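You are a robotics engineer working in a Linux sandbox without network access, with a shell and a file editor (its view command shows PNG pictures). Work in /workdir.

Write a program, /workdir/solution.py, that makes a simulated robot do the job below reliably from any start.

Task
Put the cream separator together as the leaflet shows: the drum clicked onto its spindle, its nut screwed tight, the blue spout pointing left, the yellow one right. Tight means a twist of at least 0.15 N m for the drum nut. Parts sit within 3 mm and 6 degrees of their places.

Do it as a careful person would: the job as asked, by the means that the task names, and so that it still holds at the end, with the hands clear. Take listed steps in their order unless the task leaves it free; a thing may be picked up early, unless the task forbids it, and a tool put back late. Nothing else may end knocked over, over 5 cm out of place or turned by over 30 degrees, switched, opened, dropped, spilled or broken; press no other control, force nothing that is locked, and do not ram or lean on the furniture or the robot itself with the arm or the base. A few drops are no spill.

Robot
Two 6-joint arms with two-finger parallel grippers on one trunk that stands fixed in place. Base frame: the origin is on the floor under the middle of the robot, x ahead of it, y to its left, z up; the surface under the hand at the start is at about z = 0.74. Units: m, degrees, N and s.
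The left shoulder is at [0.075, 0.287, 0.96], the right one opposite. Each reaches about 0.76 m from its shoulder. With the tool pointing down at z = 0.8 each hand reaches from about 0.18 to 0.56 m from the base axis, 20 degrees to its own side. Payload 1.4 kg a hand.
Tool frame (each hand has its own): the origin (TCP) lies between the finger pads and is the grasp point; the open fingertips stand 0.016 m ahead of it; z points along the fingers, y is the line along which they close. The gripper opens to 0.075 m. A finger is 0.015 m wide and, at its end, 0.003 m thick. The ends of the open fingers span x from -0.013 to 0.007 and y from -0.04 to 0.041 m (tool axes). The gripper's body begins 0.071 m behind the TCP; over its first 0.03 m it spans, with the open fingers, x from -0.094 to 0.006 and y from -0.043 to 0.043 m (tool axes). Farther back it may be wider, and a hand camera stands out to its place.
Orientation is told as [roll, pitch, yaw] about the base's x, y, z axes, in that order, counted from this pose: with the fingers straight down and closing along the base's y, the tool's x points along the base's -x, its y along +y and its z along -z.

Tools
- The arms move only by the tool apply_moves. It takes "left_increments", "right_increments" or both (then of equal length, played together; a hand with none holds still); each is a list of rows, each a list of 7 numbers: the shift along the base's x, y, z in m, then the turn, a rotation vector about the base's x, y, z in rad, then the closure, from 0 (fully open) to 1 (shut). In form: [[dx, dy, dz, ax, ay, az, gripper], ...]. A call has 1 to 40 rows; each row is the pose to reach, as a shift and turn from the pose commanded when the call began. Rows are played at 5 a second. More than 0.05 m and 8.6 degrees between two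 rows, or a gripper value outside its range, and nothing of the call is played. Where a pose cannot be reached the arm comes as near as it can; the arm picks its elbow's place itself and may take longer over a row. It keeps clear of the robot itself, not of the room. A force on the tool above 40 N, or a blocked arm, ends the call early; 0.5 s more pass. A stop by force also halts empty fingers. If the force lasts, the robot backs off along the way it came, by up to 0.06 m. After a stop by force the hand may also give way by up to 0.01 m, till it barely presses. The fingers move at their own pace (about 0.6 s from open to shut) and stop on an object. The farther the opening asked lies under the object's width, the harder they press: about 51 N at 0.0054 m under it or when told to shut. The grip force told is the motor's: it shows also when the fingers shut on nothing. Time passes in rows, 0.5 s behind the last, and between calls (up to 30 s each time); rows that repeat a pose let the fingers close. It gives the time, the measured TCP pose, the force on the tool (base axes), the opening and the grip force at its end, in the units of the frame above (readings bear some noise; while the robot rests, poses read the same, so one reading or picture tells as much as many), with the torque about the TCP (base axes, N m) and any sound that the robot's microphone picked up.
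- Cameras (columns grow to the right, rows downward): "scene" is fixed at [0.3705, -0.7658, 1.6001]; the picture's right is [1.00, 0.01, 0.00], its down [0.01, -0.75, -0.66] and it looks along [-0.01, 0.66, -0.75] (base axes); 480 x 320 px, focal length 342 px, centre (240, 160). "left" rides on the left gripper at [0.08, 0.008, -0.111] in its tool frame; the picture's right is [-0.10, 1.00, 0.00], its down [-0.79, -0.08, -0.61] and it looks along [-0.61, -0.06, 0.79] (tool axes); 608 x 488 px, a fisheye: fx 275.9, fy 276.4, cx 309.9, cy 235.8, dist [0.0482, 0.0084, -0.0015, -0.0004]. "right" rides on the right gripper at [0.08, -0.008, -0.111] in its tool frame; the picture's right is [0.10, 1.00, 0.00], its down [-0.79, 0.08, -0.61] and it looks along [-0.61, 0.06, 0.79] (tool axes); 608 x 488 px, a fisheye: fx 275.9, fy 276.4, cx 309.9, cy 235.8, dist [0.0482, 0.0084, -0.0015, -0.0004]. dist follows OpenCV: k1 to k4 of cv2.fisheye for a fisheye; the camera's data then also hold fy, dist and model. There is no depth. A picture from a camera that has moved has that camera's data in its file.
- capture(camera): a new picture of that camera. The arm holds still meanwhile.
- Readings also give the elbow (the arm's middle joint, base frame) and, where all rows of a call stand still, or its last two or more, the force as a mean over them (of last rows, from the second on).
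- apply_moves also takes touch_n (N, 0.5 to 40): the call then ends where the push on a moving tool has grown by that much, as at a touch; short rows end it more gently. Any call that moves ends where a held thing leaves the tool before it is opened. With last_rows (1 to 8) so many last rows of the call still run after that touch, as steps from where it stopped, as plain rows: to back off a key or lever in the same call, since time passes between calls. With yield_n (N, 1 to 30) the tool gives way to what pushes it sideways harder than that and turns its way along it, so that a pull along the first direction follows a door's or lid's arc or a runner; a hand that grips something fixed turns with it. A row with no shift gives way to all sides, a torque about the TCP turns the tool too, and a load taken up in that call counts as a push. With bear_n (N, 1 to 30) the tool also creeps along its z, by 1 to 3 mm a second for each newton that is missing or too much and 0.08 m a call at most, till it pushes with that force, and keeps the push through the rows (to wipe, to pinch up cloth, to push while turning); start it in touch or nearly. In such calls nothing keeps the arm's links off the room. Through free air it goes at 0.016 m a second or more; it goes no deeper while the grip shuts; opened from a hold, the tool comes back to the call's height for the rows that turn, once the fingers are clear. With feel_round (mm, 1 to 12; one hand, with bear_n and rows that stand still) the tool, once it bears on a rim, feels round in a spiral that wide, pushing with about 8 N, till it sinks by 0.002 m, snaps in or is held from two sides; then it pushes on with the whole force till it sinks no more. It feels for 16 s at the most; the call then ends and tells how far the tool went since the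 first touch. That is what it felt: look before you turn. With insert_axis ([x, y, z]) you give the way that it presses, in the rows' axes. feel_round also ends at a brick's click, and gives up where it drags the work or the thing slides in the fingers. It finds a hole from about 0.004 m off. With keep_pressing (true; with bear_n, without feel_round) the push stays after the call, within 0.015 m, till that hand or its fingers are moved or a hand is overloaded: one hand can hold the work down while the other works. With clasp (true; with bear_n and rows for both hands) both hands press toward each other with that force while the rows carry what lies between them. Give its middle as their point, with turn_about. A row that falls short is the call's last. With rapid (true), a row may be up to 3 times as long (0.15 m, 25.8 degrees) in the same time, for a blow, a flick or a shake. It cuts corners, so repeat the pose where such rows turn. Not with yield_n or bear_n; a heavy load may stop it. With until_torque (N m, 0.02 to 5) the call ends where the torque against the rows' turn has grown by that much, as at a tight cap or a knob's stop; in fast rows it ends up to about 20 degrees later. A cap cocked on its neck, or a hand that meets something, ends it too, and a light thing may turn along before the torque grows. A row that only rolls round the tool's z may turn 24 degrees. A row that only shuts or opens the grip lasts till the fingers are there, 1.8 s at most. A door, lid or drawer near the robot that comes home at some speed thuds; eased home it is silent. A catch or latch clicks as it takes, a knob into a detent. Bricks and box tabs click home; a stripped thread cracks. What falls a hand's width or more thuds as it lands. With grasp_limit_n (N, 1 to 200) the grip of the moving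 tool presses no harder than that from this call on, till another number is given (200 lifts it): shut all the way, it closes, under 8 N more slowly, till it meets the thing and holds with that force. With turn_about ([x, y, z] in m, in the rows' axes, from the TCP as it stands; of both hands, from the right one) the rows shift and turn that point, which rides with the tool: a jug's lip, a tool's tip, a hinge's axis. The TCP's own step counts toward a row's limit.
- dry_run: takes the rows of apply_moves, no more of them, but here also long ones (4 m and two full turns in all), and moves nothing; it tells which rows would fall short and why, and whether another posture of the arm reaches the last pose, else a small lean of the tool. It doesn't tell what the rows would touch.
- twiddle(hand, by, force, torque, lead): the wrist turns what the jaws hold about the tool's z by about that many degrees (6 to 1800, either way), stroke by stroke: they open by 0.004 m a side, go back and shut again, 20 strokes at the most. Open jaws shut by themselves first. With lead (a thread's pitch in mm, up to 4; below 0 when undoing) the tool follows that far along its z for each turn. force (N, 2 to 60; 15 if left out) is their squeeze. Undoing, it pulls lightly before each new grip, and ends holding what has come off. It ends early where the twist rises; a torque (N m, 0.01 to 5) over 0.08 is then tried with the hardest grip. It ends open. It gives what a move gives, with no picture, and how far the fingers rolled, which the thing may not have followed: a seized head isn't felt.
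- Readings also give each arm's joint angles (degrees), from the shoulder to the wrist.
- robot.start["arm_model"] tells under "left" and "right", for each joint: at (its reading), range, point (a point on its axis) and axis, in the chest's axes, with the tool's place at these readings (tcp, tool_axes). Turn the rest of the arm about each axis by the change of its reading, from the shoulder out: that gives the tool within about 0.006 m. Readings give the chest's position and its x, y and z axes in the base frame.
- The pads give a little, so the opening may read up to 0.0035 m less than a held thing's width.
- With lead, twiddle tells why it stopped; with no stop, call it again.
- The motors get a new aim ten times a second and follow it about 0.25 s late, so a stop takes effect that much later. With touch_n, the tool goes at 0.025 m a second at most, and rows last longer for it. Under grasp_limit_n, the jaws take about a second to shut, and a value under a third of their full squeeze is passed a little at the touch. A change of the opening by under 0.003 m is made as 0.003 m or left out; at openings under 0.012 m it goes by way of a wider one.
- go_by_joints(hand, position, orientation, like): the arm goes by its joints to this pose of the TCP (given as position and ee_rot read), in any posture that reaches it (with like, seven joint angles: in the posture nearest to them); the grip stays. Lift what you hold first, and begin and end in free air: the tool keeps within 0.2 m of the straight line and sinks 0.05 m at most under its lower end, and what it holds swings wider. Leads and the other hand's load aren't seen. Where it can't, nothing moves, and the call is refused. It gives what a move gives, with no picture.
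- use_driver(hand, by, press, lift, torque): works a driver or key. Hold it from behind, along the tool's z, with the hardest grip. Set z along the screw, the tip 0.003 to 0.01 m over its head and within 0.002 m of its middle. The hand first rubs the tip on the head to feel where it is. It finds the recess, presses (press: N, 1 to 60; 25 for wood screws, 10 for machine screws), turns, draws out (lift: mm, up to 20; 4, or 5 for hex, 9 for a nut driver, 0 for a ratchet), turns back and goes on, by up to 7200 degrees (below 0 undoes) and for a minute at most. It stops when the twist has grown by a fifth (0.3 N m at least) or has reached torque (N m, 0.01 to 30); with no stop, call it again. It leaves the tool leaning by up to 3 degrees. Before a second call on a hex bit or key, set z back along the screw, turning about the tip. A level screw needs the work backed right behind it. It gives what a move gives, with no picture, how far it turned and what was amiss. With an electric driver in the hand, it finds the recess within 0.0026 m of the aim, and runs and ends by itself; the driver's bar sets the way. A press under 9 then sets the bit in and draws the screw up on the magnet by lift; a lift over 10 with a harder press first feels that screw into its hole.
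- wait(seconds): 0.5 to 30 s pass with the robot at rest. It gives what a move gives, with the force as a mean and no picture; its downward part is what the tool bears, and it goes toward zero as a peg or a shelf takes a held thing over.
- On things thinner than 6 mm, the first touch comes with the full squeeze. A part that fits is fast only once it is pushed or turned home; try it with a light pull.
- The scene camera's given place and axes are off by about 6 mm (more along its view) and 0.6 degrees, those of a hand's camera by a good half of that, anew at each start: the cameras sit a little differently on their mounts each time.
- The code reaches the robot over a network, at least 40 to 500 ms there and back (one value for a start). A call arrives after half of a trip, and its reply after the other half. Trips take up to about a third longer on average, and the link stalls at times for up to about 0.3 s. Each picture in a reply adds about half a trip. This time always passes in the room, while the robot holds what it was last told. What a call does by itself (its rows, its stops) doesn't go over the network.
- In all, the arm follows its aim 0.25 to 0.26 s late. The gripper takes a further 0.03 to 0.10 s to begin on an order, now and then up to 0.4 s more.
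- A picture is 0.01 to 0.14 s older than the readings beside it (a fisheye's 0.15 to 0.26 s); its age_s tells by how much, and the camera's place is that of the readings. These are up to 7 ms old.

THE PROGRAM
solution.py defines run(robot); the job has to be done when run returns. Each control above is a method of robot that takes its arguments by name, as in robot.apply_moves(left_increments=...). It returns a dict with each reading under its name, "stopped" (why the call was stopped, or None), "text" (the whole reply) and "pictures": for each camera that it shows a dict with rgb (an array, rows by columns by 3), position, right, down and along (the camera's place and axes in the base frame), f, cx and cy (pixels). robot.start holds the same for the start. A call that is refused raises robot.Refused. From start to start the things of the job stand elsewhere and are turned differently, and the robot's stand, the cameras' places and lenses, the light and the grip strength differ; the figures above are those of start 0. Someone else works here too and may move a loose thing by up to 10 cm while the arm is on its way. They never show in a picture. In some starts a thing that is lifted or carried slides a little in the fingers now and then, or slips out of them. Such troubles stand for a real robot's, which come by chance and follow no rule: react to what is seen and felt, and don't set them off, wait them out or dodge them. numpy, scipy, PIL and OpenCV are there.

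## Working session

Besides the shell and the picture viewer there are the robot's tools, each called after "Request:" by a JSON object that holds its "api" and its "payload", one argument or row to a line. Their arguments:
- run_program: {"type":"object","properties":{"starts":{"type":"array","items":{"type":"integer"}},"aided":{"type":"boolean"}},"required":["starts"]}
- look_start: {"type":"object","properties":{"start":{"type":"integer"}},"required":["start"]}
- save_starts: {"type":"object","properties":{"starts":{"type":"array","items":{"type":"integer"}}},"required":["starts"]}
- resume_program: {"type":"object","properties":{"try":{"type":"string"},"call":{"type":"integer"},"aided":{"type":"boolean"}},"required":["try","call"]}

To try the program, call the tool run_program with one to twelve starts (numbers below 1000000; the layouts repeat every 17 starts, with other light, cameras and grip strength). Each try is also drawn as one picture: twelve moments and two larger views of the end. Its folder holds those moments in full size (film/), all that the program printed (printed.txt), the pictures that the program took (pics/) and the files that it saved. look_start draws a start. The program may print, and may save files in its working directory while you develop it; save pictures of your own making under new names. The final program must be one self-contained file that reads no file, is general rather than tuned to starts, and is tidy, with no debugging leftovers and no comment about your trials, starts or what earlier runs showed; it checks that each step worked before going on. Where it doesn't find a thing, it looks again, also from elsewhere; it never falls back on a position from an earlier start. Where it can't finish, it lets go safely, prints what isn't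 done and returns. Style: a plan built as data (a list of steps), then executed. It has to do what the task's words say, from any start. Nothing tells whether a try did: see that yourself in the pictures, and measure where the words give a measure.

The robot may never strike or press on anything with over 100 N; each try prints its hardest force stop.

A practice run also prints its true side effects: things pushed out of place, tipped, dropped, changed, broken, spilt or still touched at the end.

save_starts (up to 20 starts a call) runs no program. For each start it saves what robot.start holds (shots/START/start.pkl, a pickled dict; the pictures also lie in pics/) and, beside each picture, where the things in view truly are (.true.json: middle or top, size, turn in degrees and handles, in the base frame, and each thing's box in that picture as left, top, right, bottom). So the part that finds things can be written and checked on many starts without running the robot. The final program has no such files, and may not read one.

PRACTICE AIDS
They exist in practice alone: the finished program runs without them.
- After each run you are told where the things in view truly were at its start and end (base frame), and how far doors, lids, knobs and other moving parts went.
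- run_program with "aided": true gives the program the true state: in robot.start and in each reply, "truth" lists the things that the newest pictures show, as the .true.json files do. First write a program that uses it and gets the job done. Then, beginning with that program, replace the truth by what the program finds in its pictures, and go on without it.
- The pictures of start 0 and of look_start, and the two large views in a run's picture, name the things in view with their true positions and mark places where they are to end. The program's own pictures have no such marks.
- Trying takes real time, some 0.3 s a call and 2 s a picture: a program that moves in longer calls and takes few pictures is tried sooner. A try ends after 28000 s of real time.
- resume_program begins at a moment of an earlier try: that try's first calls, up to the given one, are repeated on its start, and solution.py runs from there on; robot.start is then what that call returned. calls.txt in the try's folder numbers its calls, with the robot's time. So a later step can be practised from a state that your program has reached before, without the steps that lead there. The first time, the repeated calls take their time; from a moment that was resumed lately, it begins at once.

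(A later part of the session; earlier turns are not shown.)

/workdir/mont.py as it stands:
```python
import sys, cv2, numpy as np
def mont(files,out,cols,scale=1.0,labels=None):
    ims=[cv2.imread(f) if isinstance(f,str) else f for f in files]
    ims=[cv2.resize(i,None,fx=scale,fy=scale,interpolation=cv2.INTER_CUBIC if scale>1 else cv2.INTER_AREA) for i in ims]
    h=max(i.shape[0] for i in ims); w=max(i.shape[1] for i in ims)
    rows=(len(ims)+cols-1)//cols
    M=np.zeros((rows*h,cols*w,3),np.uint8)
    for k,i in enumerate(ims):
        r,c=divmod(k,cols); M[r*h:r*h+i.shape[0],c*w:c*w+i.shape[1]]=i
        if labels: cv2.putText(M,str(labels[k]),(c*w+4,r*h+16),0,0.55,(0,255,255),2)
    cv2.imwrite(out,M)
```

```bash
cd /workdir && cat src/h_planning.py
```

```text
# ---------------------------------------------------------------- planning


@dataclass(frozen=True)
class Grip:
    """A way to pinch a part, in mm: across its axis (radius 0), by its wall, or by the two faces of a flange."""

    radius: float
    heights: tuple
    width: float
    opening: float
    cost: float = 0.0
    flange: bool = False


GRIPS = {
    "drum bottom": [Grip(0, (48, 57, 66), 13.2, 30), Grip(0, (2.5, 0.5), 56, 70, cost=0.5),
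                    Grip(21, (8.2,), 16.3, 32, cost=0.6, flange=True)],
    "cone disc": [Grip(0, (1, 2.5, 4), 56, 72)],
    "top disc": [Grip(0, (1, 2.5, 4), 56, 72)],
    "drum hood": [Grip(0, (18, 24), 66, 75)],
    "drum nut": [Grip(0, (9, 11, 13), 30, 45)],
    "skim spout": [Grip(53.4, (34, 38), 3.2, 21)],
    "cream spout": [Grip(53.4, (32, 38), 3.2, 21)],
    "float chamber": [Grip(53.5, (20, 24), 3, 21)],
    "milk float": [Grip(0, (11, 13, 15, 17), 56, 69)],
    "milk tank": [Grip(83.4, (80, 85), 3.5, 21)],
    "tank stopper": [Grip(0, (107, 111), 21.2, 39)],
}
NOZZLE_GRIP = Grip(0, (), 17, 35)
NOZZLE_ROOT = 26 * MM  # so far to either side of a nozzle, a finger would meet its thick root
NOZZLE_ROOM = 20 * MM  # what the hand keeps from the stack while it swings a nozzle
PAD = np.array([-1, 0, 8]) * MM
PLAY = 10 * MM
NEAR, LIFT = 14 * MM, 40 * MM
SAFE_HEIGHT = TABLE + 110 * MM
SPINS = np.array([frame(rotation=rotation) for rotation in about(2, np.arange(36) * 10 * DEG)])
GRIPPER_BODY = np.array([[x, y, z] for z in (-71, -101) for x in (6.4, -94) for y in (-46, 46)]) * MM
GRIPPER_BALLS = np.array([[-44, 0, -125, 44], [-44, 0, -165, 46], [56, 0, -125, 18], [25, 0, -125, 18],
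                          [84, 0, -122, 25]]) * MM
WHOLE_HAND = np.array([0, 0, -40, 70]) * MM


@lru_cache(None)
def gripper_balls(opening):
    """Balls that cover the gripper with some margin, as rows of centre and radius in the tool frame."""
    wedges = zip(FINGER_WEDGES, ((6, 4, 2), (5, 5, 2), (2, 6, 2)), (0, 1, 2))
    blocks = [(finger, margin) for wedge, counts, margin in wedges
              for finger in both_fingers(solid(wedge, counts), opening)] + [(solid(GRIPPER_BODY, (2, 7, 6)), 2)]
    return np.vstack([np.c_[points, np.full(len(points), margin * MM)] for points, margin in blocks] + [GRIPPER_BALLS])


def arm_balls(hand, postures, riding):
    """Centres and radii of the balls of an arm, with those that ride on its tool, for an array of postures."""
    tools, points, axes = linkage(hand, postures)
    forearm = [points[:, 3] + share * (points[:, 2] - points[:, 3]) for share in (0, 0.25, 0.5, 0.75, 1)]
    wrist_motor = points[:, 4] + 72 * MM * SIDE[hand] * axes[:, 4]
    centres = riding[:, :3] @ tools[:, :3, :3].transpose(0, 2, 1) + tools[:, None, :3, 3]
    return np.hstack([centres, np.stack(forearm + [wrist_motor], 1)]), np.r_[riding[:, 3], [50 * MM] * 5, 45 * MM]


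@lru_cache(None)
def grasps(kind, grip):
    """Tool poses in the part's frame that fit this grip, at every tilt about the closing line, and their costs."""
    body, poses, costs = SHAPES[kind][0], [], []
    finger = np.vstack([solid(wedge, (12, 8, 2)) for wedge in FINGER_WEDGES[:2]])
    by_wall = grip.radius and not grip.flange
    balls = gripper_balls(grip.width * MM + (PLAY if by_wall else 3 * MM))
    for rank, height in enumerate(grip.heights):
        for tilt in (np.arange(-30, 31, 15) if grip.flange else np.arange(-170, 181, 10)) * DEG:
            for yaw in (0, np.pi) if grip.radius else (0,):
                rotation = turn(-90 * DEG * grip.flange * X) @ pointing(yaw, tilt)
                pose = frame(np.array([0, grip.radius, height]) * MM - rotation @ PAD, rotation)
                if by_wall:
                    inside = carry(pose, finger)
                    inside = inside[inside[:, 2] < body.height, 0]
                    pose = shifted(pose, -(inside.min() + inside.max()) / 2 * X)
                if (body.gap(carry(pose, balls[:, :3])) - balls[:, 3]).min() > 0:
                    poses.append(pose)
                    costs.append(grip.cost + 0.12 * rank + 1.5 * np.tanh(((tilt - 12 * DEG) / (55 * DEG)) ** 2))
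    return np.array(poses), np.array(costs)


def squared(pose):
    """The pose spun about its own axis so that its y is level; upright poses stay as they are."""
    axis = pose[:3, 2]
    if abs(axis[2]) > 0.995:
        return pose
    level_y = unit(np.cross(Z, axis))
    return frame(pose[:3, 3], np.stack([np.cross(level_y, axis), level_y, axis], 1))


@dataclass
class Grasp:
    """Which hand takes a thing, with the tool's pose in the thing's frame, and where it is to go from there."""

    cost: float
    hand: str
    grip: Grip
    pose: np.ndarray
    stage: np.ndarray = None


class Planner:
    """Grasps and paths. Postures here are true joint angles, not readings."""

    def __init__(self, belief, room, shunned):
        self.belief, self.room, self.shunned = belief, room, shunned

    def posture(self, hand):
        return joints_for(hand, self.belief.tool(hand))

    def room_left(self, hand, postures):
        return joint_room(self.belief.read_as(hand, postures))

    def riding(self, hand):
        """The balls of the gripper as it is now, and of what it holds."""
        balls, thing = [gripper_balls(round(self.belief.readings[hand].width, 3))], self.belief.held(hand)
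        for shape, pose in thing.bodies(thing.pose) if thing else ():
            points = carry(pose, shape.skin(max(8 * MM, shape.reach / 5)))
            balls.append(np.c_[points, np.zeros(len(points))])
        return np.vstack(balls)

    def gaps(self, hand, postures, riding, bodies):
        """For each posture, how far each of the arm's balls is from the room and these bodies."""
        centres, radii = arm_balls(hand, postures, riding)
        return self.room.gap(centres.reshape(-1, 3), bodies).reshape(centres.shape[:2]) - radii

    def clearance(self, hand, postures, riding, bodies):
        """How far the arm is from the room and these bodies, and from its stand as the robot itself reckons it."""
        centres, radii = arm_balls(hand, self.belief.read_as(hand, postures), riding)
        to_stand = stand_gap(centres) - radii - 3 * MM
        return np.minimum(self.gaps(hand, postures, riding, bodies).min(1), to_stand.min(1))

    def stance_costs(self, hand, tools, opening, bodies, rise):
        """What it costs to come straight down by rise to each tool pose: infinite if it can't be done."""
        shape, tools = tools.shape[:-2], tools.reshape(-1, 4, 4)
        low, high = joints_for(hand, tools), joints_for(hand, frame(rise * Z) @ tools)
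        room = np.minimum(self.room_left(hand, low), self.room_left(hand, high))
        some = np.flatnonzero((room > 4 * DEG) & (tools[:, 2, 2] < 0.3) & (np.abs(high - low).max(1) < 50 * DEG))
        clear = np.full(len(tools), np.inf)
        for share in (0, 0.3, 0.65, 1):
            postures = joints_for(hand, frame(share * rise * Z) @ tools[some])
            found = self.clearance(hand, postures, gripper_balls(round(opening, 3)), bodies)
            clear[some] = np.minimum(clear[some], found)
            some, found = some[found > 0.5 * MM], found[found > 0.5 * MM]
        costs = np.full(len(tools), np.inf)
        costs[some] = (np.maximum(1 - clear[some] / (4 * MM), 0) ** 2 + np.maximum(1 - found / (14 * MM), 0) ** 2
                       + 2 * np.maximum(1 - room[some] / (20 * DEG), 0) ** 2
                       + 0.4 * ((low[some, 4] - np.pi / 2) / (45 * DEG)) ** 2 + 0.15 * (low[some, 5] / (90 * DEG)) ** 2
                       + np.maximum(1 - (low[some, 2] - 25 * DEG) / (50 * DEG), 0) ** 2
                       + np.maximum(low[some, 0] / (15 * DEG) - 3.5, 0) ** 2)
        eyes = (frame(LIFT * Z) @ tools @ MOUNT[hand])[:, :3, 3]
        costs += behind_stand(eyes, tools[:, :3, 3] - 15 * MM * Z)
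        for tool in self.shunned[hand]:
            costs += 1.5 * np.maximum(1 - strides(np.stack(np.broadcast_arrays(tools, tool), 1))[:, 0] / 0.12, 0)
        return costs.reshape(shape)

    def options(self, thing, pose, others, rise=None, useful=None):
        """For each hand and grip, the costs by spin and grasp of taking the thing at this pose among other bodies.

        With rise, they are those of bringing it down there by so much and letting go.
        """
        bodies, table = others + thing.bodies(pose), {}
        for hand in SIDE:
            for grip in GRIPS[thing.kind]:
                local, _ = grasps(thing.kind, grip)
                some = np.isfinite(useful[hand, grip]).any(0) if useful else np.ones(len(local), bool)
                opening = min(grip.width * MM + PLAY, OPEN) if rise else grip.opening * MM
                table[hand, grip] = np.full((len(SPINS), len(local)), np.inf)
                tools = pose @ SPINS[:, None] @ local[some]
                table[hand, grip][:, some] = self.stance_costs(hand, tools, opening, bodies, rise or LIFT)
                if thing.kind in SPOUTS:
                    pads = SPINS[:, None] @ local @ np.r_[PAD, 1]
                    table[hand, grip][(pads[..., 0] > 0) & (np.abs(pads[..., 1]) < NOZZLE_ROOT)] = np.inf
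        return table

    @staticmethod
    def match(thing, taking, leaving):
        """The best grasp that serves at both ends; a part without a nozzle may arrive at any spin."""
        best = None
        for (hand, grip), costs in taking.items():
            local, own = grasps(thing.kind, grip)
            costs = costs + own + (leaving[hand, grip] if thing.kind in SPOUTS else leaving[hand, grip].min(0))
            spin, which = np.unravel_index(costs.argmin(), costs.shape)
            if costs[spin, which] < (best.cost if best else np.inf):
                best = Grasp(costs[spin, which], hand, grip, SPINS[spin] @ local[which])
        return best

    def stages(self, thing):
        """Poses on free parts of the table at which the thing could be put down to be gripped anew."""
        places = level(TABLE + 13 * MM)
        free = self.room.gap(places + 40 * MM * Z, self.belief.bodies(but=thing)) > 40 * MM
        free &= self.room.to_edge.ravel() > thing.body.reach + 20 * MM
        free &= self.room.beside_board(places) > thing.body.reach + 5 * MM
        for other in self.belief.known():
            if other is not thing and not other.holder:
                apart = norm((places - carry(other.pose, other.middle))[:, :2])
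                free &= apart > other.body.reach + thing.body.reach + 10 * MM
        places = places[free & (places[:, 0] > 0.24)]
        awkward = np.minimum(*(np.abs(norm((places - shoulder(hand))[:, :2]) - 0.38) for hand in SIDE))
        awkward += 0.4 * norm(places - self.belief.where(thing)[:3, 3])
        rests = [(tilt, height) for tilt, height in thing.body.rests()
                 if tilt == 0 or thing.kind in ("drum bottom", "tank stopper") and tilt > 80 * DEG]
        for i in leaders(places, -awkward, 0.07, 8):
            for tilt, height in rests[thing.kind == "tank stopper":]:
                for yaw in RANDOM.permutation(8) * 45 * DEG if tilt or thing.kind in SPOUTS else (0,):
                    rotation = turn(yaw * Z) @ turn(tilt * Y)
                    pose = frame([*(places[i] - rotation @ thing.middle)[:2], TABLE + height], rotation)
                    skin = np.vstack([carry(place, shape.skin(10 * MM)) for shape, place in thing.bodies(pose)])
                    skin[:, 2] = np.maximum(skin[:, 2], TABLE + 9 * MM)
                    if self.room.gap(skin, self.belief.bodies(but=thing)).min() > 8 * MM:
                        yield pose

    def steepest(self, thing):
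        """The grasp that best lets a hand push an upright thing down."""
        table = self.options(thing, thing.pose, self.belief.bodies(but=thing))
        return self.match(thing, {(hand, grip): costs + 8 * (1 + grasps(thing.kind, grip)[0][:, 2, 2])
                                  for (hand, grip), costs in table.items()}, table)

    def fork(self, thing):
        """The grasp that best puts the fingers on either side of a spout's nozzle, well away from the stack."""
        pad = carry(NOZZLE.place, 0.9 * NOZZLE.height * Z)
        rotations = [turn(roll * DEG * X) @ pointing(yaw * DEG, pitch * DEG)
                     for roll in (0, -25, 25) for yaw in (0, 180) for pitch in range(-60, 61, 15)]
        poses = np.array([frame(pad - rotation @ PAD, rotation) for rotation in rotations])
        opening, walls = NOZZLE_GRIP.opening * MM, self.belief.bodies(but=thing) + [(thing.body, thing.pose)]
        balls = gripper_balls(NOZZLE_GRIP.width * MM)
        gaps = [(self.room.gap(carry(thing.pose @ pose, balls[:, :3]), walls) - balls[:, 3]).min() for pose in poses]
        own = np.abs(poses[:, 2, 1]) + np.maximum(NOZZLE_ROOM - np.array(gaps), 0) / (2 * MM)
        costs = {hand: self.stance_costs(hand, thing.pose @ poses, opening, self.belief.bodies(), LIFT) + own
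                 for hand in SIDE}
        hand = min(SIDE, key=lambda hand: costs[hand].min())
        if np.isfinite(costs[hand].min()):
            return Grasp(costs[hand].min(), hand, NOZZLE_GRIP, poses[costs[hand].argmin()])

    def transfer(self, thing, goal, rise, later=None):
        """The best grasp to bring a thing to its goal, directly or by way of a stage on the table.

        With later, the bodies as they will stand by then, only the way to a stage is taken now.
        """
        start, now = thing.pose if thing.kind in SPOUTS else squared(thing.pose), self.belief.bodies(but=thing)
        here, leaving = self.options(thing, start, now), self.options(thing, goal, later or now, rise)
        best, found = self.match(thing, self.options(thing, start, later) if later else here, leaving), 0
        detour = 0.3 if later else 1.8
        for stage in self.stages(thing) if not best or best.cost > detour + 2 else ():
            first = self.match(thing, here, self.options(thing, stage, now, LIFT, here))
            second = first and self.match(thing, self.options(thing, stage, later or now, useful=leaving), leaving)
            if second:
                first.cost = max(first.cost, second.cost) + 0.1 * second.cost + detour
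                first.stage = stage @ inverse(start) @ thing.pose
                best, found = first if not best or first.cost < best.cost else best, found + 1
            if found >= 8 and best.cost < detour + 1.5 + 0.08 * found:
                break
        if best:
            best.pose = inverse(thing.pose) @ start @ best.pose
        return best

    def best_spin(self, thing, goal, rise, opening):
        """The goal, spun about its axis to where the hand that holds the thing gets there best."""
        goals = goal @ (SPINS[:1] if thing.kind in SPOUTS else SPINS)
        bodies = self.belief.bodies(but=thing)
        costs = self.stance_costs(thing.holder, goals @ inverse(thing.pose), opening, bodies, rise)
        return goals[costs.argmin()] if np.isfinite(costs.min()) else None

    def freeing_rise(self, hand):
        """How far the hand had best rise to get clear of what is close under it or its load."""
        heights = np.arange(13) * 5 * MM
        _, clear = self.clearance_at(hand, self.belief.tool(hand), heights[:, None] * Z)
        count = np.cumprod(clear > min(clear[0] - 2 * MM, 4 * MM)).sum()
        return heights[np.argmax((np.minimum(clear, 16 * MM) - 0.12 * heights)[:count])]

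    def free_views(self, hand, tools):
        """Which of these tool poses the open hand can take with room to spare."""
        postures = joints_for(hand, tools)
        clear = self.clearance(hand, postures, gripper_balls(OPEN), self.belief.bodies())
        return (clear > 22 * MM) & (self.room_left(hand, postures) > 5 * DEG) & (tools[:, 2, 3] > SAFE_HEIGHT + 15 * MM)

    def facing(self, hand, place, asides, pitches, distances):
        """The free tool poses that point at a place from these sides, with these pitches and from so far."""
        ahead = heading(place - shoulder(hand))
        rotations = [pointing(ahead + aside * DEG, pitch * DEG) for aside in asides for pitch in pitches]
        tools = np.array([frame(place - rotation @ [0.01, 0, distance], rotation)
                          for rotation in rotations for distance in distances])
        return tools[self.free_views(hand, tools)]

    def side_views(self, place):
        """For each hand, a tool pose that shows a place from the side."""
        return [(hand, tool) for hand in SIDE
                for tool in self.facing(hand, place, (0, 25, -25, 50, -50), (55, 45, 35), (0.2, 0.16))[:1]]

    def viewpoints(self, thing, place):
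        """A few hands and tool poses that show a place well, each from another side."""
        marks = place + about(2, np.arange(9) * 40 * DEG) @ X * np.resize([5, 15, 60], 9)[:, None] * MM
        views, eyes, merits, screens = [], [], [], self.belief.screens(thing)
        for hand in SIDE:
            for tool in self.facing(hand, place, range(-75, 76, 25), (-15, 5, 25, 45), (0.15, 0.2, 0.26, 0.33)):
                eye = carry(tool, MOUNT[hand][:3, 3])
                hidden = behind_stand(eye, marks) | hidden_by(screens, eye, marks)
                views.append((hand, tool))
                eyes.append(eye)
                merits.append(-hidden.mean() - 2 * norm(eye - place) - 0.2 * (1 + tool[2, 2]))
        return [views[i] for i in leaders(np.array(eyes), np.array(merits), 0.09, 3)]

    def longest_arc(self, hand, tool, centre):
        """The widest span of turns about the upright through centre that the tool can make, as its two ends."""
        angles = np.arange(-24, 25) * 5 * DEG
        postures = joints_for(hand, np.array([nudged(tool, np.r_[np.zeros(5), angle], centre) for angle in angles]))
        good = self.room_left(hand, postures) > 8 * DEG
        good &= (postures[:, 2] > 55 * DEG) & (np.abs(postures[:, 5]) < 95 * DEG)
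        good &= self.clearance(hand, postures, GRIPPER_BALLS, self.belief.bodies()) > 10 * MM
        back, forth = (np.cumprod(side).sum() for side in (good[24::-1], good[24:]))
        return -5 * DEG * max(back - 1, 0), 5 * DEG * max(forth - 1, 0)

    def clearance_at(self, hand, tool, shifts):
        """The postures of a hand at these shifts from a tool pose, and how clear it is there with its load."""
        postures = joints_for(hand, np.array([shifted(tool, shift) for shift in shifts]))
        bodies = self.belief.bodies(but=self.belief.held(hand))
        return postures, self.clearance(hand, postures, self.riding(hand), bodies)

    def hover(self, hand, tool, height, low=NEAR):
        """A pose about so high over another; aside or lower if something is close on the way up from low."""
        ring = about(2, np.arange(8) * 45 * DEG) @ X
        asides = np.vstack([np.zeros(3)] + [ring * reach for reach in (0.02, 0.045, 0.075)])
        ends = np.vstack([asides + height * Z, asides + (LIFT if height > LIFT else height / 2) * Z])
        costs = 4 * norm(ends - height * Z)
        for share in (0.25, 0.5, 0.75, 1):
            postures, clear = self.clearance_at(hand, tool, (1 - share) * low * Z + share * ends)
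            costs += np.maximum(1 - clear / (share * 20 * MM), 0) ** 2 + np.maximum(2 - clear / MM, 0)
            costs += np.maximum(1 - self.room_left(hand, postures) / (4 * DEG), 0) * 20
        return shifted(tool, ends[costs.argmin()])

    def way_up(self, hand):
        """Two poses that lift a load off the table: straight up as far as there is headroom, then into the clear."""
        tool, lows = self.belief.tool(hand), np.array([NEAR, 9 * MM, 5 * MM])
        low = lows[np.minimum(self.clearance_at(hand, tool, lows[:, None] * Z)[1], 4 * MM).argmax()]
        return shifted(tool, low * Z), self.hover(hand, tool, LIFT, low)

    def judge(self, hand, paths, riding):
        """Lengths of paths, costs for going close or low, and how much clearer they are than they must be."""
        centres, radii = arm_balls(hand, paths.reshape(-1, 6), riding)
        bodies = self.belief.bodies(but=self.belief.held(hand))
        clear = self.clearance(hand, paths.reshape(-1, 6), riding, bodies).reshape(paths.shape[:2])
        idle = OTHER[hand]
        others, other_radii = arm_balls(idle, self.posture(idle)[None], np.vstack([GRIPPER_BALLS, WHOLE_HAND]))
        apart = norm(centres[:, ::6, None] - others) - radii[::6, None] - other_radii
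        clear = np.minimum(clear, apart.min((1, 2)).reshape(clear.shape))
        low, tools = (centres[..., 2] - radii).min(1).reshape(clear.shape), tool_at(hand, paths)
        steps = strides(tools)
        along = np.c_[np.zeros(len(paths)), steps.cumsum(1)]

        def funnel(values, most, slope, from_start, to_end):
            return np.minimum(most, np.minimum(values[:, :1] + slope * from_start, values[:, -1:] + slope * to_end))

        ends = along, along[:, -1:] - along
        floor = funnel(low, SAFE_HEIGHT, 2, *(norm((tools - tools[:, [i]])[..., :2, 3]) for i in (0, -1)))
        room = self.room_left(hand, paths)
        cramped = np.maximum(funnel(room, 6 * DEG, 1, *ends) - room, 0)
        pain = ((np.maximum(funnel(clear, 25 * MM, 0.4, *ends) - clear, 0) / (3.5 * MM)) ** 2
                + (np.maximum(floor - low, 0) / (14 * MM)) ** 2 + (cramped / (0.5 * DEG)) ** 2)
        spare = np.minimum(clear - funnel(clear - 2 * MM, 9 * MM, 0.08, *ends), 0.1 * (3 * DEG - cramped))
        return along[:, -1], np.sum((pain[:, 1:] + pain[:, :-1]) / 2 * steps, axis=1), spare.min(1)

    def paths(self, hand, tool):
        """Clear paths to a tool pose, as their postures after the start.

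        Three poses on the way are shifted about till the path is good. Most trials are judged by a
        few of the balls only; those that a full check finds too close are added to them.
        """
        start, riding = self.belief.tool(hand), self.riding(hand)
        ends, bodies = joints_for(hand, np.array([start, tool])), self.belief.bodies(but=self.belief.held(hand))
        watched = (riding[:, 3] > 10 * MM) | (RANDOM.random(len(riding)) < 0.12)

        def corners(twists):
            first, last = (joints_for(hand, np.array([nudged(pose, twist, pose[:3, 3]) for twist in twists[:, i]]))
                           for pose, i in ((start, 0), (tool, 2)))
            halfway = tool_at(hand, (first + last) / 2)
            middle = [nudged(pose, twist, pose[:3, 3]) for pose, twist in zip(halfway, twists[:, 1])]
            return np.stack(np.broadcast_arrays(ends[0], first, joints_for(hand, np.array(middle)), last, ends[1]), 1)

        def sampled(vias):
            legs = strides(tool_at(hand, vias))[:, None] + 1e-9
            marks = legs.sum(2, keepdims=True) * np.sin(np.linspace(0, np.pi / 2, 41))[:, None] ** 2
            return ends[0] + np.clip((marks - legs.cumsum(2)) / legs + 1, 0, 1) @ np.diff(vias, axis=1)

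        def watch(path):
            gaps = self.gaps(hand, path, riding, bodies)[:, :len(riding)]
            watched[gaps.argmin(1)[gaps.min(1) < 20 * MM]] = True

        watch(ends)
        twists = np.zeros((32, 3, 6))
        twists[..., 2] = [(a, b, c) for a in (0, 0.03, 0.07, 0.12) for b in (0, 0.05) for c in (0, 0.03, 0.07, 0.12)]
        seeds = twists
        for attempt in range(120):
            vias = corners(twists)
            lengths, pains, spares = self.judge(hand, sampled(vias), riding[watched])
            order, allowed = np.argsort(lengths + pains + (spares < 0)), 0.03 * 1.25**attempt
            if spares[order[0]] > 0 and pains[order[0]] < allowed:
                path = subdivided(hand, vias[order[0]], 10 * MM)
                _, pain, spare = self.judge(hand, path[None], riding)
                if spare[0] > 0 and pain[0] < 2 * allowed:
                    yield path[1:]
                    order = order[::-1]
                watch(path)
            sizes = RANDOM.choice([0, 0, 0.3, 1, 2.5], (21, 3, 1)) * ([20 * MM] * 3 + [5 * DEG] * 3)
            varied = np.repeat(twists[order[:3]], 7, 0) + sizes * RANDOM.normal(size=(21, 3, 6))
            twists = np.vstack([twists[order[:3]], varied, RANDOM.permutation(seeds)[:4]])
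```

```bash
cd /workdir && ls runs | tail -20 && ls runs/063_start81 && cat runs/063_start81/printed.txt && cat dev.py | head -60 && cat sh.py
```

```text
063_start74
063_start75
063_start76
063_start77
063_start78
063_start79
063_start80
063_start81
063_start82
063_start83
063_start84
064_start81
sv_start10
sv_start11
sv_start12
sv_start13
sv_start14
sv_start15
sv_start16
sv_start9
calls.txt
film
film.png
pics
printed.txt
solution.py
cone disc: the cone disc can't be fitted as it is held
cone disc: the cone disc can't be fitted as it is held
cone disc: the cone disc can't be fitted as it is held
cone disc: the cone disc can't be fitted as it is held
cone disc: the cone disc can't be fitted as it is held
cone disc: the cone disc can't be fitted as it is held
cone disc: the cone disc can't be fitted as it is held
cone disc: the cone disc can't be fitted as it is held
Stopped: the cone disc failed 8 times. Not done: fit the cone disc, fit the cone disc, fit the cone disc, fit the cone disc, fit the cone disc, fit the top disc, fit the drum hood, fit the drum nut, keep_in_reach the milk float, keep_in_reach the cream spout, keep_in_reach the float chamber, keep_in_reach the milk tank, fit the skim spout, fit the cream spout, aim the skim spout, aim the cream spout, fit the float chamber, fit the milk float, fit the milk tank, fit the tank stopper, aim the skim spout, aim the cream spout, centre the tank stopper, aim the skim spout, aim the cream spout
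import glob,pickle,json,time,sys
import types
src=''.join(open(f).read() for f in sorted(glob.glob('/workdir/src/[a-y]_*.py')))
import os
if open('/workdir/lib.py').read()!=src:
    open(f'/workdir/lib.{os.getpid()}','w').write(src); os.replace(f'/workdir/lib.{os.getpid()}','/workdir/lib.py')
from lib import *
import lib
from mont import mont
np.set_printoptions(suppress=True,linewidth=200,precision=2)
def pose_of(r,h): return frame(r[h+'_position'],Rotation.from_euler('xyz',r[h+'_ee_rot'],degrees=True).as_matrix()@DOWN)
def old_pics(f):
    L=pickle.load(open(f,'rb')); out=[]; cmd={}
    for e in L:
        cmd[e['h']]=joints_for(e['h'],frame(*e['cmd']))
        if e['kind']=='cap':
            rd={}
            for h in SIDE:
                q=joints_for(h,pose_of(e['r'],h)); rd[h]=Reading(q,cmd.get(h,q)-q,e['r'][h+'_width'])
            out.append(Picture(e['pic'],e['h'],rd))
    return out
def truth(s):
    tr={}
    for c in ['scene','left','right']:
        for t in json.load(open(f'/workdir/shots/{s%17}/pics/000_{c}.true.json'))['things']: tr[(t['name'],tuple(t['centre']))]=t
    return [t for t in tr.values() if t['name'] in SHAPES]
def true_pose(t):
    p=np.array([*t['centre'][:2],t['foot_top_z'][0]]); R=turn(t['yaw']*DEG*Z)
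    if 'spout' in t['name']: p-=0.039*R[:,0]
    return frame(p,R)
def draw(B,pic,scale=2,things=None,rot=True):
    im=cv2.resize(np.ascontiguousarray(pic.rgb[:370,:,::-1]),None,fx=scale,fy=scale,interpolation=cv2.INTER_CUBIC)
    for t in things or B.known():
        for u,v in pic.project(B.visible_edges(pic,t,B.where(t))[0]): cv2.circle(im,(int(round((u+.5)*scale-.5)),int(round((v+.5)*scale-.5))),0 if scale<3 else 1,(255,0,255),-1)
    return cv2.rotate(im,cv2.ROTATE_180) if rot else im
KINDS=['base','drum bottom']+['cone disc']*6+['top disc','drum hood','drum nut','skim spout','cream spout','float chamber','milk float','milk tank','tank stopper']
def zoomed(B,p,target,half,W=480,things=None,up=Z,marks=True):
    o=p.eye; a=target-o; D=norm(a); a=a/D; r=unit(np.cross(a,up)); d=np.cross(a,r); f=W/2/(half/D)
    u,v=np.meshgrid(np.arange(W)-W/2,np.arange(W)-W/2)
    m=p.project(o+(a+u[...,None]/f*r+v[...,None]/f*d)).astype(np.float32)
    im=cv2.remap(np.ascontiguousarray(p.rgb[...,::-1]),m[...,0],m[...,1],cv2.INTER_LANCZOS4)
    for t in (things or B.known()) if marks else []:
        c=B.visible_edges(p,t,B.where(t))[0]-o
        for x,y,z in zip(c@r,c@d,c@a):
            if z>0: cv2.circle(im,(int(round(x/z*f+W/2)),int(round(y/z*f+W/2))),1,(255,0,255),-1)
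    return im

def load(f):
    x=pickle.load(open(f,'rb'))
    for t in (x[0] if isinstance(x,tuple) else x).things: t.shapes=SHAPES[t.kind]; t.body=t.shapes[0]
    return x
def ALLSH(): return [x for v in SHAPES.values() for x in v if x is not NOZZLE_TIP]+[PEG,COLLAR,HOLDER,COLUMN,TRUNK,NOZZLE_TIP]
class Un(pickle.Unpickler):
    def persistent_load(s,i): return None if i=='robot' else ALLSH()[i[1]]
    def find_class(s,m,n):
        if n=='eval': return lambda x: getattr(lib,x)
        return super().find_class(m,n)
def state(f):
    job=Un(open('/workdir/runs/'+f,'rb')).load()[0]
    if not hasattr(job,'shunned'): job.shunned={h:[] for h in SIDE}
# usage: sh.py RUN n1 n2 ... [raw|full] : zoomed overlays of logged looks
import sys,glob,pickle,cv2,numpy as np
from mont import mont
run=glob.glob('/workdir/runs/'+sys.argv[1]+'*')[0]; opt=[a for a in sys.argv[2:] if not a.isdigit()]; ims=[]; ns=[int(a) for a in sys.argv[2:] if a.isdigit()]
U=lambda v:v/np.linalg.norm(v)
for n in ns:
    d=pickle.load(open(f'{run}/look{n:04}.pkl','rb')); im=cv2.imdecode(d['jpg'],1); o=d['pose'][:3,3]; R=d['pose'][:3,:3]
    def proj(p):
        c=(p-o)@R; r=np.maximum(np.hypot(c[...,0],c[...,1]),1e-9); t=np.minimum(np.arctan2(r,c[...,2]),1.6); return c[...,:2]*(t*np.polyval(d['bend'],t*t)/r)[...,None]*d['focal']+d['centre']
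    if 'full' in opt:
        im=im[:370].copy()
        if 'raw' not in opt:
            for u,v in proj(d['edges']): cv2.circle(im,(int(round(u)),int(round(v))),0,(255,0,255),-1)
        ims.append(cv2.rotate(im,cv2.ROTATE_180)); continue
    W=400; a=d['target']-o; D=np.linalg.norm(a); a=a/D; r=U(np.cross(a,[0,0,1])); dn=np.cross(a,r); f=W/2/min(d['half']/D,1.0)
    u,v=np.meshgrid(np.arange(W)-W/2,np.arange(W)-W/2); m=proj(o+(a+u[...,None]/f*r+v[...,None]/f*dn)).astype(np.float32)
    im=cv2.remap(im,m[...,0],m[...,1],cv2.INTER_LANCZOS4); c=d['edges']-o
    if 'raw' not in opt:
        for x,y,z in zip(c@r,c@dn,c@a):
            if z>0.01: cv2.circle(im,(int(round(x/z*f+W/2)),int(round(y/z*f+W/2))),1,(255,0,255),-1)
    ims.append(im)
mont(ims,'/workdir/v/a.png',min(len(ims),3 if 'full' in opt else 4),labels=ns)
```

```bash
cd /workdir && cat src/d_belief.py src/f_finding.py
```

```text
# ---------------------------------------------------------------- what is known


@dataclass
class Reading:
    """An arm's joints as read, how far they trail their command, and the gripper's opening."""

    joints: np.ndarray
    trail: np.ndarray
    width: float


class Thing:
    """A part of the separator. Its pose is in the base frame, or in the tool frame of its holder."""

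    def __init__(self, kind, slot):
        self.kind, self.slot = kind, slot
        self.shapes = SHAPES[kind]
        self.body, self.hue = self.shapes[0], HUE_OF.get(kind, "grey")
        self.middle = self.body.height / 2 * Z
        self.pose = self.holder = None
        self.fitted = self.missed = self.faint = False

    def bodies(self, pose):
        return [(shape, pose @ shape.place) for shape in self.shapes]


# An arm's errors: joint offsets, sag under weight, backlash, the place of its foot, the camera's
# mount, and a slack that changes as the arm moves.
OFFSET, SAG, LASH, FOOT, SEAT, SLACK = (slice(6 * i, 6 * i + 6) for i in range(6))
ARM_GUESS = np.r_[np.zeros(6), np.array([0, 0.04, 0, 0.28, 0.28, 0]) * DEG,
                  [-0.35, -0.04, -0.03, -0.05, -0.22, -0.2], np.zeros(18)]
ARM_SPREAD = np.r_[[1.8 * DEG] * 6, np.array([0, 0.04, 0.06, 0.2, 0.2, 0.1]) * DEG,
                   [0.15, 0.05, 0.05, 0.08, 0.12, 0.12], [2.5 * MM] * 3, [0.5 * DEG] * 3,
                   [3 * MM] * 3, [0.3 * DEG] * 3, [0.45 * MM] * 3, [0.1 * DEG] * 3]
TRUNK_SPREAD = np.array([7 * MM, 0, 0, 0, 0, 1.5 * DEG])
LEAST_QUALITY = 0.42


def spread(across, up, tilt, yaw):
    """A pose's standard deviations, from millimetres and degrees."""
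    return np.array([across * MM, across * MM, up * MM, tilt * DEG, tilt * DEG, yaw * DEG])


class Belief:
    """One Kalman filter over the errors of both arms and the poses of all things."""

    def __init__(self, kinds):
        self.arm_slot = {hand: 36 * i + np.arange(36) for i, hand in enumerate(SIDE)}
        self.things = [Thing(kind, 72 + 6 * i + np.arange(6)) for i, kind in enumerate(kinds)]
        self.errors = {hand: ARM_GUESS.copy() for hand in SIDE}
        self.covariance = np.diag(np.r_[ARM_SPREAD, ARM_SPREAD, np.zeros(6 * len(kinds))] ** 2)
        feet = np.concatenate([slot[FOOT] for slot in self.arm_slot.values()])
        trunk = np.vstack([np.linalg.inv(twists(shoulder(hand))) * TRUNK_SPREAD for hand in SIDE])
        self.covariance[np.ix_(feet, feet)] += trunk @ trunk.T
        self.readings, self.scenery = {}, []
        self.woods = {hand: [] for hand in SIDE}

    def all(self, kind):
        return [thing for thing in self.things if thing.kind == kind]

    def one(self, kind):
        return self.all(kind)[0]

    def known(self):
        return [thing for thing in self.things if thing.pose is not None]

    def held(self, hand):
        return next((thing for thing in self.things if thing.holder == hand), None)

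    def follow(self, readings):
        """Takes new readings; the farther an arm has moved, the less is known of its slack."""
        for hand, reading in readings.items():
            moved = norm(reading.joints - self.readings.get(hand, reading).joints)
            keep = np.exp(-moved / (20 * DEG) - 0.25 * min(1, moved / DEG) - 0.02)
            slot = self.arm_slot[hand][SLACK]
            self.errors[hand][SLACK] *= keep
            self.covariance[slot] *= keep
            self.covariance[:, slot] *= keep
            self.covariance[slot, slot] += (1 - keep**2) * ARM_SPREAD[SLACK] ** 2
        self.readings = readings

    def true_tool(self, hand, joints, trail=np.zeros(6)):
        """Where the tool truly is at these readings, and how that depends on the arm's errors."""
        errors = self.errors[hand]
        tool, points, axes = linkage(hand, joints)
        torques = weight_torques(tool, points, axes)
        hinges = np.vstack([np.cross(points, axes).T, axes.T])
        slopes = np.hstack([hinges, hinges * torques, hinges * trail, twists(shoulder(hand)),
                            np.zeros((6, 6)), twists(tool[:3, 3])])
        tool = tool_at(hand, joints + errors[OFFSET] + errors[SAG] * torques + errors[LASH] * trail)
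        tool = nudged(tool, errors[FOOT], shoulder(hand))
        return nudged(tool, errors[SLACK], tool[:3, 3]), slopes

    def tool(self, hand):
        return self.true_tool(hand, self.readings[hand].joints, self.readings[hand].trail)[0]

    def joints_to(self, hand, tool, trail=np.zeros(6)):
        """The readings at which the tool truly has this pose."""
        wanted = tool
        for _ in range(4):
            wanted = wanted @ inverse(self.true_tool(hand, joints_for(hand, wanted), trail)[0]) @ tool
        return joints_for(hand, wanted)

    def read_as(self, hand, postures):
        """About how the joints read when the arm truly has these postures."""
        errors, usual = self.errors[hand], np.array([10, 25, 75, 65, 90, 0]) * DEG
        tools = inverse(nudged(np.eye(4), errors[FOOT], shoulder(hand))) @ tool_at(hand, postures)
        return joints_for(hand, tools) - errors[OFFSET] - errors[SAG] * weight_torques(*linkage(hand, usual))

    def mount(self, hand):
        return nudged(MOUNT[hand], self.errors[hand][SEAT], MOUNT[hand][:3, 3])

    def where(self, thing):
        return self.tool(thing.holder) @ thing.pose if thing.holder else thing.pose

    def suppose(self, thing, pose, deviations, holder=None):
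        """Forgets what was known of a thing and starts from this pose, given in the base frame."""
        parent = self.tool(holder) if holder else np.eye(4)
        thing.pose, thing.holder = inverse(parent) @ pose, holder
        axes = np.kron(np.eye(2), parent[:3, :3])
        self.covariance[thing.slot] = self.covariance[:, thing.slot] = 0
        self.covariance[np.ix_(thing.slot, thing.slot)] = axes.T @ np.diag(deviations**2) @ axes

    def loosen(self, thing, deviations):
        """Allows that the thing may have moved by about this much."""
        axes = np.kron(np.eye(2), self.tool(thing.holder)[:3, :3] if thing.holder else np.eye(3))
        self.covariance[np.ix_(thing.slot, thing.slot)] += axes.T @ np.diag(deviations**2) @ axes

    def slide(self, thing, size):
        """Allows that a held thing may have slid between the pads, by about so many millimetres."""
        deviations = size * np.array([MM, 0.1 * MM, MM, 0.3 * DEG, 2 * DEG, 0.3 * DEG])
        self.covariance[thing.slot, thing.slot] += deviations**2

    def tool_slopes(self, hand):
        slopes = np.zeros((6, len(self.covariance)))
        slopes[:, self.arm_slot[hand]] = self.true_tool(hand, self.readings[hand].joints, self.readings[hand].trail)[1]
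        return slopes

    def camera_slopes(self, hand):
        slopes, tool = self.tool_slopes(hand), self.tool(hand)
        slopes[:, self.arm_slot[hand][SEAT]] = twists((tool @ self.mount(hand))[:3, 3], tool[:3, :3])
        return slopes

    def thing_slopes(self, thing):
        slopes = self.tool_slopes(thing.holder) if thing.holder else np.zeros((6, len(self.covariance)))
        axes = self.tool(thing.holder)[:3, :3] if thing.holder else np.eye(3)
        slopes[:, thing.slot] = twists(carry(self.where(thing), thing.middle), axes)
        return slopes

    def absorb(self, slopes, sighting):
        shared = self.covariance @ slopes.T
        gain = shared @ np.linalg.inv(np.eye(6) + sighting.information @ slopes @ shared)
        change = gain @ sighting.pull
        self.covariance -= gain @ sighting.information @ shared.T
        self.covariance = (self.covariance + self.covariance.T) / 2
        for hand in SIDE:
            self.errors[hand] += change[self.arm_slot[hand]]
        for thing in self.known():
            thing.pose = nudged(thing.pose, change[thing.slot], carry(thing.pose, thing.middle))

    def measure(self, picture, outline, centre, slopes, least):
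        """Fits an outline and gives the quality; learns from it if that is at least the least."""
        slopes = np.linalg.solve(twists(centre), slopes - self.camera_slopes(picture.hand))
        sighting = fit_outline(picture, outline, centre, slopes @ self.covariance @ slopes.T)
        if sighting is None:
            return None
        if sighting.surprise > 4.5:
            return 0.0
        if sighting.quality >= least:
            self.absorb(slopes, sighting)
            picture.pose = self.tool(picture.hand) @ self.mount(picture.hand)
        return sighting.quality

    def attend(self, picture):
        self.follow(picture.readings)
        picture.aim(self.tool(picture.hand) @ self.mount(picture.hand), self.mount(picture.hand))
        if len(self.woods[picture.hand]) < 9 and (wood := picture.wood()) is not None:
            self.woods[picture.hand].append(wood)

    def hue_score(self, picture, pixels, hue):
        return picture.hue_score(pixels, hue, np.median(self.woods[picture.hand], 0))

    def see_fingers(self, picture):
        tool = self.tool(picture.hand)
        points, tangents = finger_edges(picture.readings[picture.hand].width)

        def outline(twist):
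            pose = nudged(tool, twist, tool[:3, 3])
            return carry(pose, points), tangents @ pose[:3, :3].T

        self.measure(picture, outline, tool[:3, 3], self.tool_slopes(picture.hand), 0.6)
        picture.aim(picture.pose, self.mount(picture.hand))

    def see_stand(self, picture):
        """The two front edges of the robot's stand are a landmark for a camera ahead of it."""
        line = STAND_EDGE + np.linspace(-0.25, 0.25, 80)[:, None] * Y
        points = np.vstack([line, line - STAND_THICKNESS * Z])
        points = points[picture.shows(points)]

        def outline(twist):
            return carry(nudged(np.eye(4), twist, STAND_EDGE), points), np.tile(turn(twist[3:]) @ Y, (len(points), 1))

        if picture.eye[0] > STAND_EDGE[0] + 0.1 and len(points) > len(line):
            self.measure(picture, outline, STAND_EDGE, np.zeros((6, len(self.covariance))), 0.55)

    def bodies(self, but=None):
        return [body for thing in self.known() if thing is not but for body in thing.bodies(self.where(thing))]

    def screens(self, thing):
        """All that may hide a thing."""
        return self.bodies(but=thing) + self.scenery

    def visible_edges(self, picture, thing, pose):
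        """A thing's edges at this pose, without those that anything hides."""
        step = 3.5 * norm(carry(pose, thing.middle) - picture.eye) / picture.focal[0]
        own, rest, all_points, all_tangents = thing.bodies(pose), self.screens(thing), [], []
        for i, (shape, place) in enumerate(own):
            points, tangents = shape.edges(carry(inverse(place), picture.eye), step)
            points, tangents = carry(place, points), tangents @ place[:3, :3].T
            seen = in_sight(picture, points, own[:i] + own[i + 1:] + rest)
            all_points.append(points[seen])
            all_tangents.append(tangents[seen])
        return np.vstack(all_points), np.vstack(all_tangents)

    def see(self, picture, thing, least=LEAST_QUALITY):
        """The quality of a thing's fit in a picture, from 0 to 1; None if it is out of view."""
        pose = self.where(thing)
        centre = carry(pose, thing.middle)
        if angle_between(centre - picture.eye, picture.pose[:3, 2]) > 70 * DEG:
            return None
        last = {}

        def outline(twist):
            if not last or norm((twist - last["twist"]) * [1, 1, 1, 0.05, 0.05, 0.05]) > 1.2 * MM:
                last.update(twist=twist, edges=self.visible_edges(picture, thing, nudged(pose, twist, centre)))
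            change = nudged(pose, twist, centre) @ inverse(nudged(pose, last["twist"], centre))
            return carry(change, last["edges"][0]), last["edges"][1] @ change[:3, :3].T

        return self.measure(picture, outline, centre, self.thing_slopes(thing), least)


# ---------------------------------------------------------------- finding things


@dataclass
class Guess:
    """Where a thing may be."""

    merit: float
    pose: np.ndarray
    deviations: np.ndarray


def best_of(guesses):
    return max(guesses, key=lambda guess: guess.merit, default=None)


def likeness(belief, pictures, thing, middles, axes, blur, by_hue):
    """How much each place and axis looks like the thing, over all pictures that show it."""
    total, weights = np.zeros(len(middles)), np.full(len(middles), 0.6)
    for picture in pictures:
        some = np.flatnonzero(in_sight(picture, middles, belief.bodies(but=thing)))
        if not len(some):
            continue
        toward, axis = picture.eye - middles[some], axes[some]
        view = np.rint(np.arccos(np.clip(np.sum(unit(toward) * axis, axis=1), -1, 1)) / (10 * DEG)).astype(int)
        across = unit(np.cross(axis, toward))
        basis = (np.stack([np.cross(across, axis), across, axis], 1) @ picture.pose[:3, :3]).astype(np.float32)
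        origin = ((-toward - thing.middle[2] * axis) @ picture.pose[:3, :3]).astype(np.float32)[:, None]
        points, tangents, inner = (part[view] @ basis for part in thing.body.templates())
        pixels = picture.lens(points + origin)
        along = picture.lens(points + origin + np.float32(MM) * tangents) - pixels
        clear = picture.clear[picture.cells(pixels)]
        edges = np.sum(picture.edge_score(pixels, along[..., ::-1] * [1, -1], blur) * clear, axis=1)
        hue = belief.hue_score(picture, picture.lens(inner + origin), thing.hue).mean(1) if by_hue else 1
        weight = clear.mean(1) ** 2 * np.minimum(1, (0.35 / norm(toward)) ** 2)
        total[some] += weight * edges / np.maximum(clear.sum(1), 1) * (0.25 + 0.75 * hue)
        weights[some] += weight
    return total / weights


def vacant(belief, thing, middles):
    """Which places no other known thing takes up."""
    free = np.ones(len(middles), bool)
    for other in belief.known():
        if other is not thing and not other.holder:
            room = 0.8 * (min(thing.body.radius, thing.middle[2] + 10 * MM) + min(other.body.radius, other.body.reach))
            free &= norm((middles - carry(other.pose, other.middle))[:, :2]) > room
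    return free


def leaders(middles, merit, apart, count):
    """The best places that lie some way apart."""
    chosen = []
    for i in np.argsort(-merit)[:3000]:
        if len(chosen) < count and (not chosen or norm(middles[chosen] - middles[i]).min() > apart):
            chosen.append(i)
    return chosen


def candidates(belief, pictures, thing, rests, allowed, by_hue, count):
    """Poses at which the thing may be, best first, with their likeness. Rests are (tilt, origin's z)."""
    middles, axes = [], []
    for tilt, height in rests:
        places, votes = level(height + np.cos(tilt) * thing.middle[2]), allowed.astype(float)
        if by_hue:
            votes[allowed] = hue_votes(belief, pictures, places[allowed.ravel()], thing.hue, belief.bodies(but=thing))
        likely = smooth(votes, np.clip(thing.body.radius / 0.016, 0.5, 2)) > 0.1
        places = places[likely.ravel() & allowed.ravel() & vacant(belief, thing, places)]
        for yaw in np.arange(0, 360, 24 if np.sin(tilt) > 0.1 else 360) * DEG:
            middles.append(places)
            axes.append(np.tile(turn(yaw * Z) @ turn(tilt * Y) @ Z, (len(places), 1)))
    middles, axes = np.vstack(middles), np.vstack(axes)
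    if not len(middles):
        return []
    merit = np.concatenate([likeness(belief, pictures, thing, middles[i:i + 5000], axes[i:i + 5000], 4, by_hue)
                            for i in range(0, len(middles), 5000)])
    best = leaders(middles + 0.03 * axes, merit, 0.02, 2 * count + 6)
    middles, axes = middles[best], axes[best]
    for blur, shift, lean in [(2, 4, 8), (2, 3, 8), (2, 2, 6), (1, 1.5, 4), (1, 1, 3), (1, 0.6, 2)]:
        jitter = RANDOM.normal(size=(2, len(middles), 50, 3)) * (np.arange(50) > 0)[:, None]
        lean *= DEG * np.where(np.abs(axes[:, 2]) > 0.7, 0.008 / thing.body.reach, 1)[:, None, None]
        middles = (middles[:, None] + jitter[0] * shift * MM * [1, 1, 0.4]).reshape(-1, 3)
        axes = unit(axes[:, None] + jitter[1] * lean * [1, 1, 0.3]).reshape(-1, 3)
        merit = likeness(belief, pictures, thing, middles, axes, blur, by_hue)
        best = merit.reshape(-1, 50).argmax(1) + np.arange(0, len(merit), 50)
        middles, axes, merit = middles[best], axes[best], merit[best]
    return [(frame(middles[i] - thing.middle[2] * axes[i], turn_onto(Z, axes[i])), merit[i])
            for i in leaders(middles, merit * vacant(belief, thing, middles), 0.02, count)]


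def find_yaw(belief, pictures, thing):
    """The thing's pose turned to where its nozzle shows or, for the base, its lugs and their screws."""
    def votes(marks, hue):
        points = carry(thing.pose, (about(2, yaws) @ marks.T).transpose(0, 2, 1)).reshape(-1, 3)
        bodies = belief.bodies(but=thing) + [(thing.body, thing.pose)]
        return hue_votes(belief, pictures, points, hue, bodies).reshape(len(yaws), -1).mean(1)

    yaws = np.arange(-180, 180) * DEG
    if thing.kind == "base":
        lugs = np.array([[x, side * r, 5] for side in (1, -1) for r in (78, 92) for x in (-9, 9)]) * MM
        screws = np.array([[0, side * 84, 7] for side in (1, -1)]) * MM
        merit = (votes(lugs, "green") + votes(screws, "grey")) * (np.abs(yaws) < 60 * DEG)
    else:
        shares = np.linspace(0.25, 0.95, 4)[:, None]
        merit = sum(votes(carry(tube.place, shares * tube.height * Z), thing.hue) for tube in (NOZZLE, NOZZLE_TIP))
    merit = sum(np.roll(merit, k) * (5 - abs(k)) for k in range(-4, 5))
    return thing.pose @ frame(rotation=turn(yaws[merit.argmax()] * Z))


def sweep(belief, pictures, things, least=LEAST_QUALITY):
    """Fits the things in every picture; gives the qualities by picture and thing."""
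    qualities, readings = [], belief.readings
    for picture in pictures:
        belief.attend(picture)
        qualities.append([belief.see(picture, thing, least) for thing in things])
    belief.follow(readings)
    return np.array(qualities, float)


def find_base(belief, pictures):
    """The belief that fits the green base best, of several tries with the pictures in different orders."""
    for picture in pictures:
        belief.attend(picture)
        belief.see_fingers(picture)
    places = level(TABLE + 0.06)
    votes = hue_votes(belief, pictures, places, "green", []) * (np.abs(places[:, 1]) < 0.4)
    place = places[smooth(votes.reshape(GRID.shape[:2]), 4).argmax()]
    base = belief.one("base")
    base.shapes = [base.body]
    belief.suppose(base, frame([*place[:2], TABLE]), spread(20, 0.1, 0.05, 0.01))
    outside = carry(base.pose, base.body.skin(15 * MM))
    hidden = np.array([1 - picture.shows(outside).mean() + norm(picture.eye - place) for picture in pictures])
    tries = []
    for _ in range(4):
        attempt = deepcopy(belief, {id(shape): shape for shapes in SHAPES.values() for shape in shapes})
        order = [pictures[i] for i in np.argsort(hidden + RANDOM.normal(0, 0.08, len(hidden)))]
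        fit = np.nansum(sweep(attempt, order, [attempt.one("base")], 0.5) ** 2)
        strain = sum(np.sum(((errors - ARM_GUESS) / (ARM_SPREAD + 1e-9)) ** 2) for errors in attempt.errors.values())
        tries.append((fit - 0.02 * strain, attempt))
    merit, belief = max(tries, key=lambda pair: pair[0])
    if merit < 0.12 * len(pictures):
        raise Trouble("the green base was not found")
    base = belief.one("base")
    for picture in pictures:
        belief.attend(picture)
        belief.see_stand(picture)
    for picture in pictures:
        belief.attend(picture)
    base.pose, base.shapes, base.fitted = find_yaw(belief, pictures, base), SHAPES["base"], True
    belief.loosen(base, spread(0, 0, 0, 2))
    return belief


def weigh(belief, pictures, thing, pose, deviations):
    """The guess, with a nozzle turned to where it shows, if it fits the pictures; the near ones count most."""
    belief.suppose(thing, pose, deviations)
    if thing.kind in SPOUTS:
        belief.suppose(thing, pose := find_yaw(belief, pictures, thing), deviations)
    qualities = sweep(belief, pictures, [thing], np.inf)[:, 0]
    shares = np.array([share_in_sight(belief, picture, thing) for picture in pictures]) * np.isfinite(qualities)
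    weights = shares * np.minimum(1, (0.35 / norm([picture.eye for picture in pictures] - pose[:3, 3])) ** 2)
    thing.pose, total = None, np.nansum(weights * qualities)
    if np.sum((qualities > LEAST_QUALITY) & (shares > 0.25)) >= 2 and total > LEAST_QUALITY * weights.sum():
        yield Guess(total / (weights.sum() + 0.3), pose, deviations)


def guesses_on_table(belief, pictures, thing, rests, allowed, by_hue):
    """Where the thing may be on the allowed cells, the likeliest first. What is nearly upright is set square."""
    for pose, _ in candidates(belief, pictures, thing, rests, allowed, by_hue, 3):
        floors = [height for tilt, height in rests if tilt == 0 and abs(height - pose[2, 3]) < 4 * MM]
        if floors and pose[2, 2] > 0.98 and thing.kind != "drum nut":
            square = frame([*carry(pose, thing.middle)[:2], floors[0]])
            yield from weigh(belief, pictures, thing, square, spread(3, 0.3, 0.2, 3))
        else:
            yield from weigh(belief, pictures, thing, pose, spread(3, 2, 4, 4))


def guesses_over(belief, pictures, thing, seat, rise):
    """Where the thing may be at its seat, or hanging on the stack up to rise above it."""
    for lift in np.arange(0, rise, 3 * MM):
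        deviations = spread(2, 1, 5, 3) if lift else spread(0.7, 0.7, 1, 3)
        yield from weigh(belief, pictures, thing, shifted(seat, lift * Z), deviations)
```

```bash
cd /workdir && ls runs/063_start81/pics | wc -l && ls runs/063_start81/pics | tail -30 && tail -50 runs/063_start81/calls.txt | cut -c1-200; cat mk.py
```

```text
84
091_left.json
091_left.png
098_left.json
098_left.png
101_left.json
101_left.png
104_left.json
104_left.png
117_left.json
117_left.png
121_left.json
121_left.png
124_left.json
124_left.png
132_left.json
132_left.png
133_left.json
133_left.png
134_left.json
134_left.png
135_left.json
135_left.png
136_left.json
136_left.png
137_left.json
137_left.png
138_left.json
138_left.png
139_left.json
139_left.png
69 183.9 s capture
70 187.0 s apply_moves
71 187.2 s capture
72 189.7 s apply_moves
73 191.5 s apply_moves
74 194.0 s apply_moves
75 195.3 s apply_moves
76 198.0 s apply_moves
77 198.2 s capture
78 198.9 s dry_run
79 204.0 s apply_moves
80 204.4 s capture
81 207.0 s apply_moves
82 207.2 s capture
83 209.0 s apply_moves
84 210.7 s apply_moves
85 212.2 s apply_moves
86 214.8 s apply_moves
87 216.5 s apply_moves
88 218.0 s apply_moves
89 220.5 s apply_moves
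90 223.1 s apply_moves
91 224.6 s apply_moves
92 227.9 s apply_moves
93 228.1 s capture
94 232.1 s apply_moves
95 232.5 s dry_run
96 237.0 s apply_moves
97 237.2 s capture
98 240.4 s apply_moves
99 240.6 s capture
100 243.1 s apply_moves
101 244.8 s apply_moves
102 246.5 s apply_moves
103 249.0 s apply_moves
104 250.4 s apply_moves
105 253.2 s apply_moves
106 253.4 s capture
107 253.8 s capture
108 254.3 s capture
109 254.8 s capture
110 255.2 s capture
111 255.7 s capture
112 256.1 s capture
113 256.7 s capture
114 259.8 s apply_moves
115 261.3 s apply_moves
116 264.1 s apply_moves
117 264.6 s dry_run
118 272.5 s apply_moves
import sys,glob
a=dict(x.split('=',1) for x in sys.argv[1:])
src=''.join(open(f).read() for f in sorted(glob.glob('/workdir/src/[a-y]_*.py')))
if 'final' not in a:
    src+=open('/workdir/zdev.py').read()+f"\nRESUME={a.get('resume')!r}\nMAXTRIES={a.get('tries',0)}\nLAST={a.get('last','len(PLAN)')}\n"
    if 'extra' in a: src+=open(a['extra']).read()
compile(src,'solution.py','exec'); open('/workdir/solution.py','w').write(src)
```

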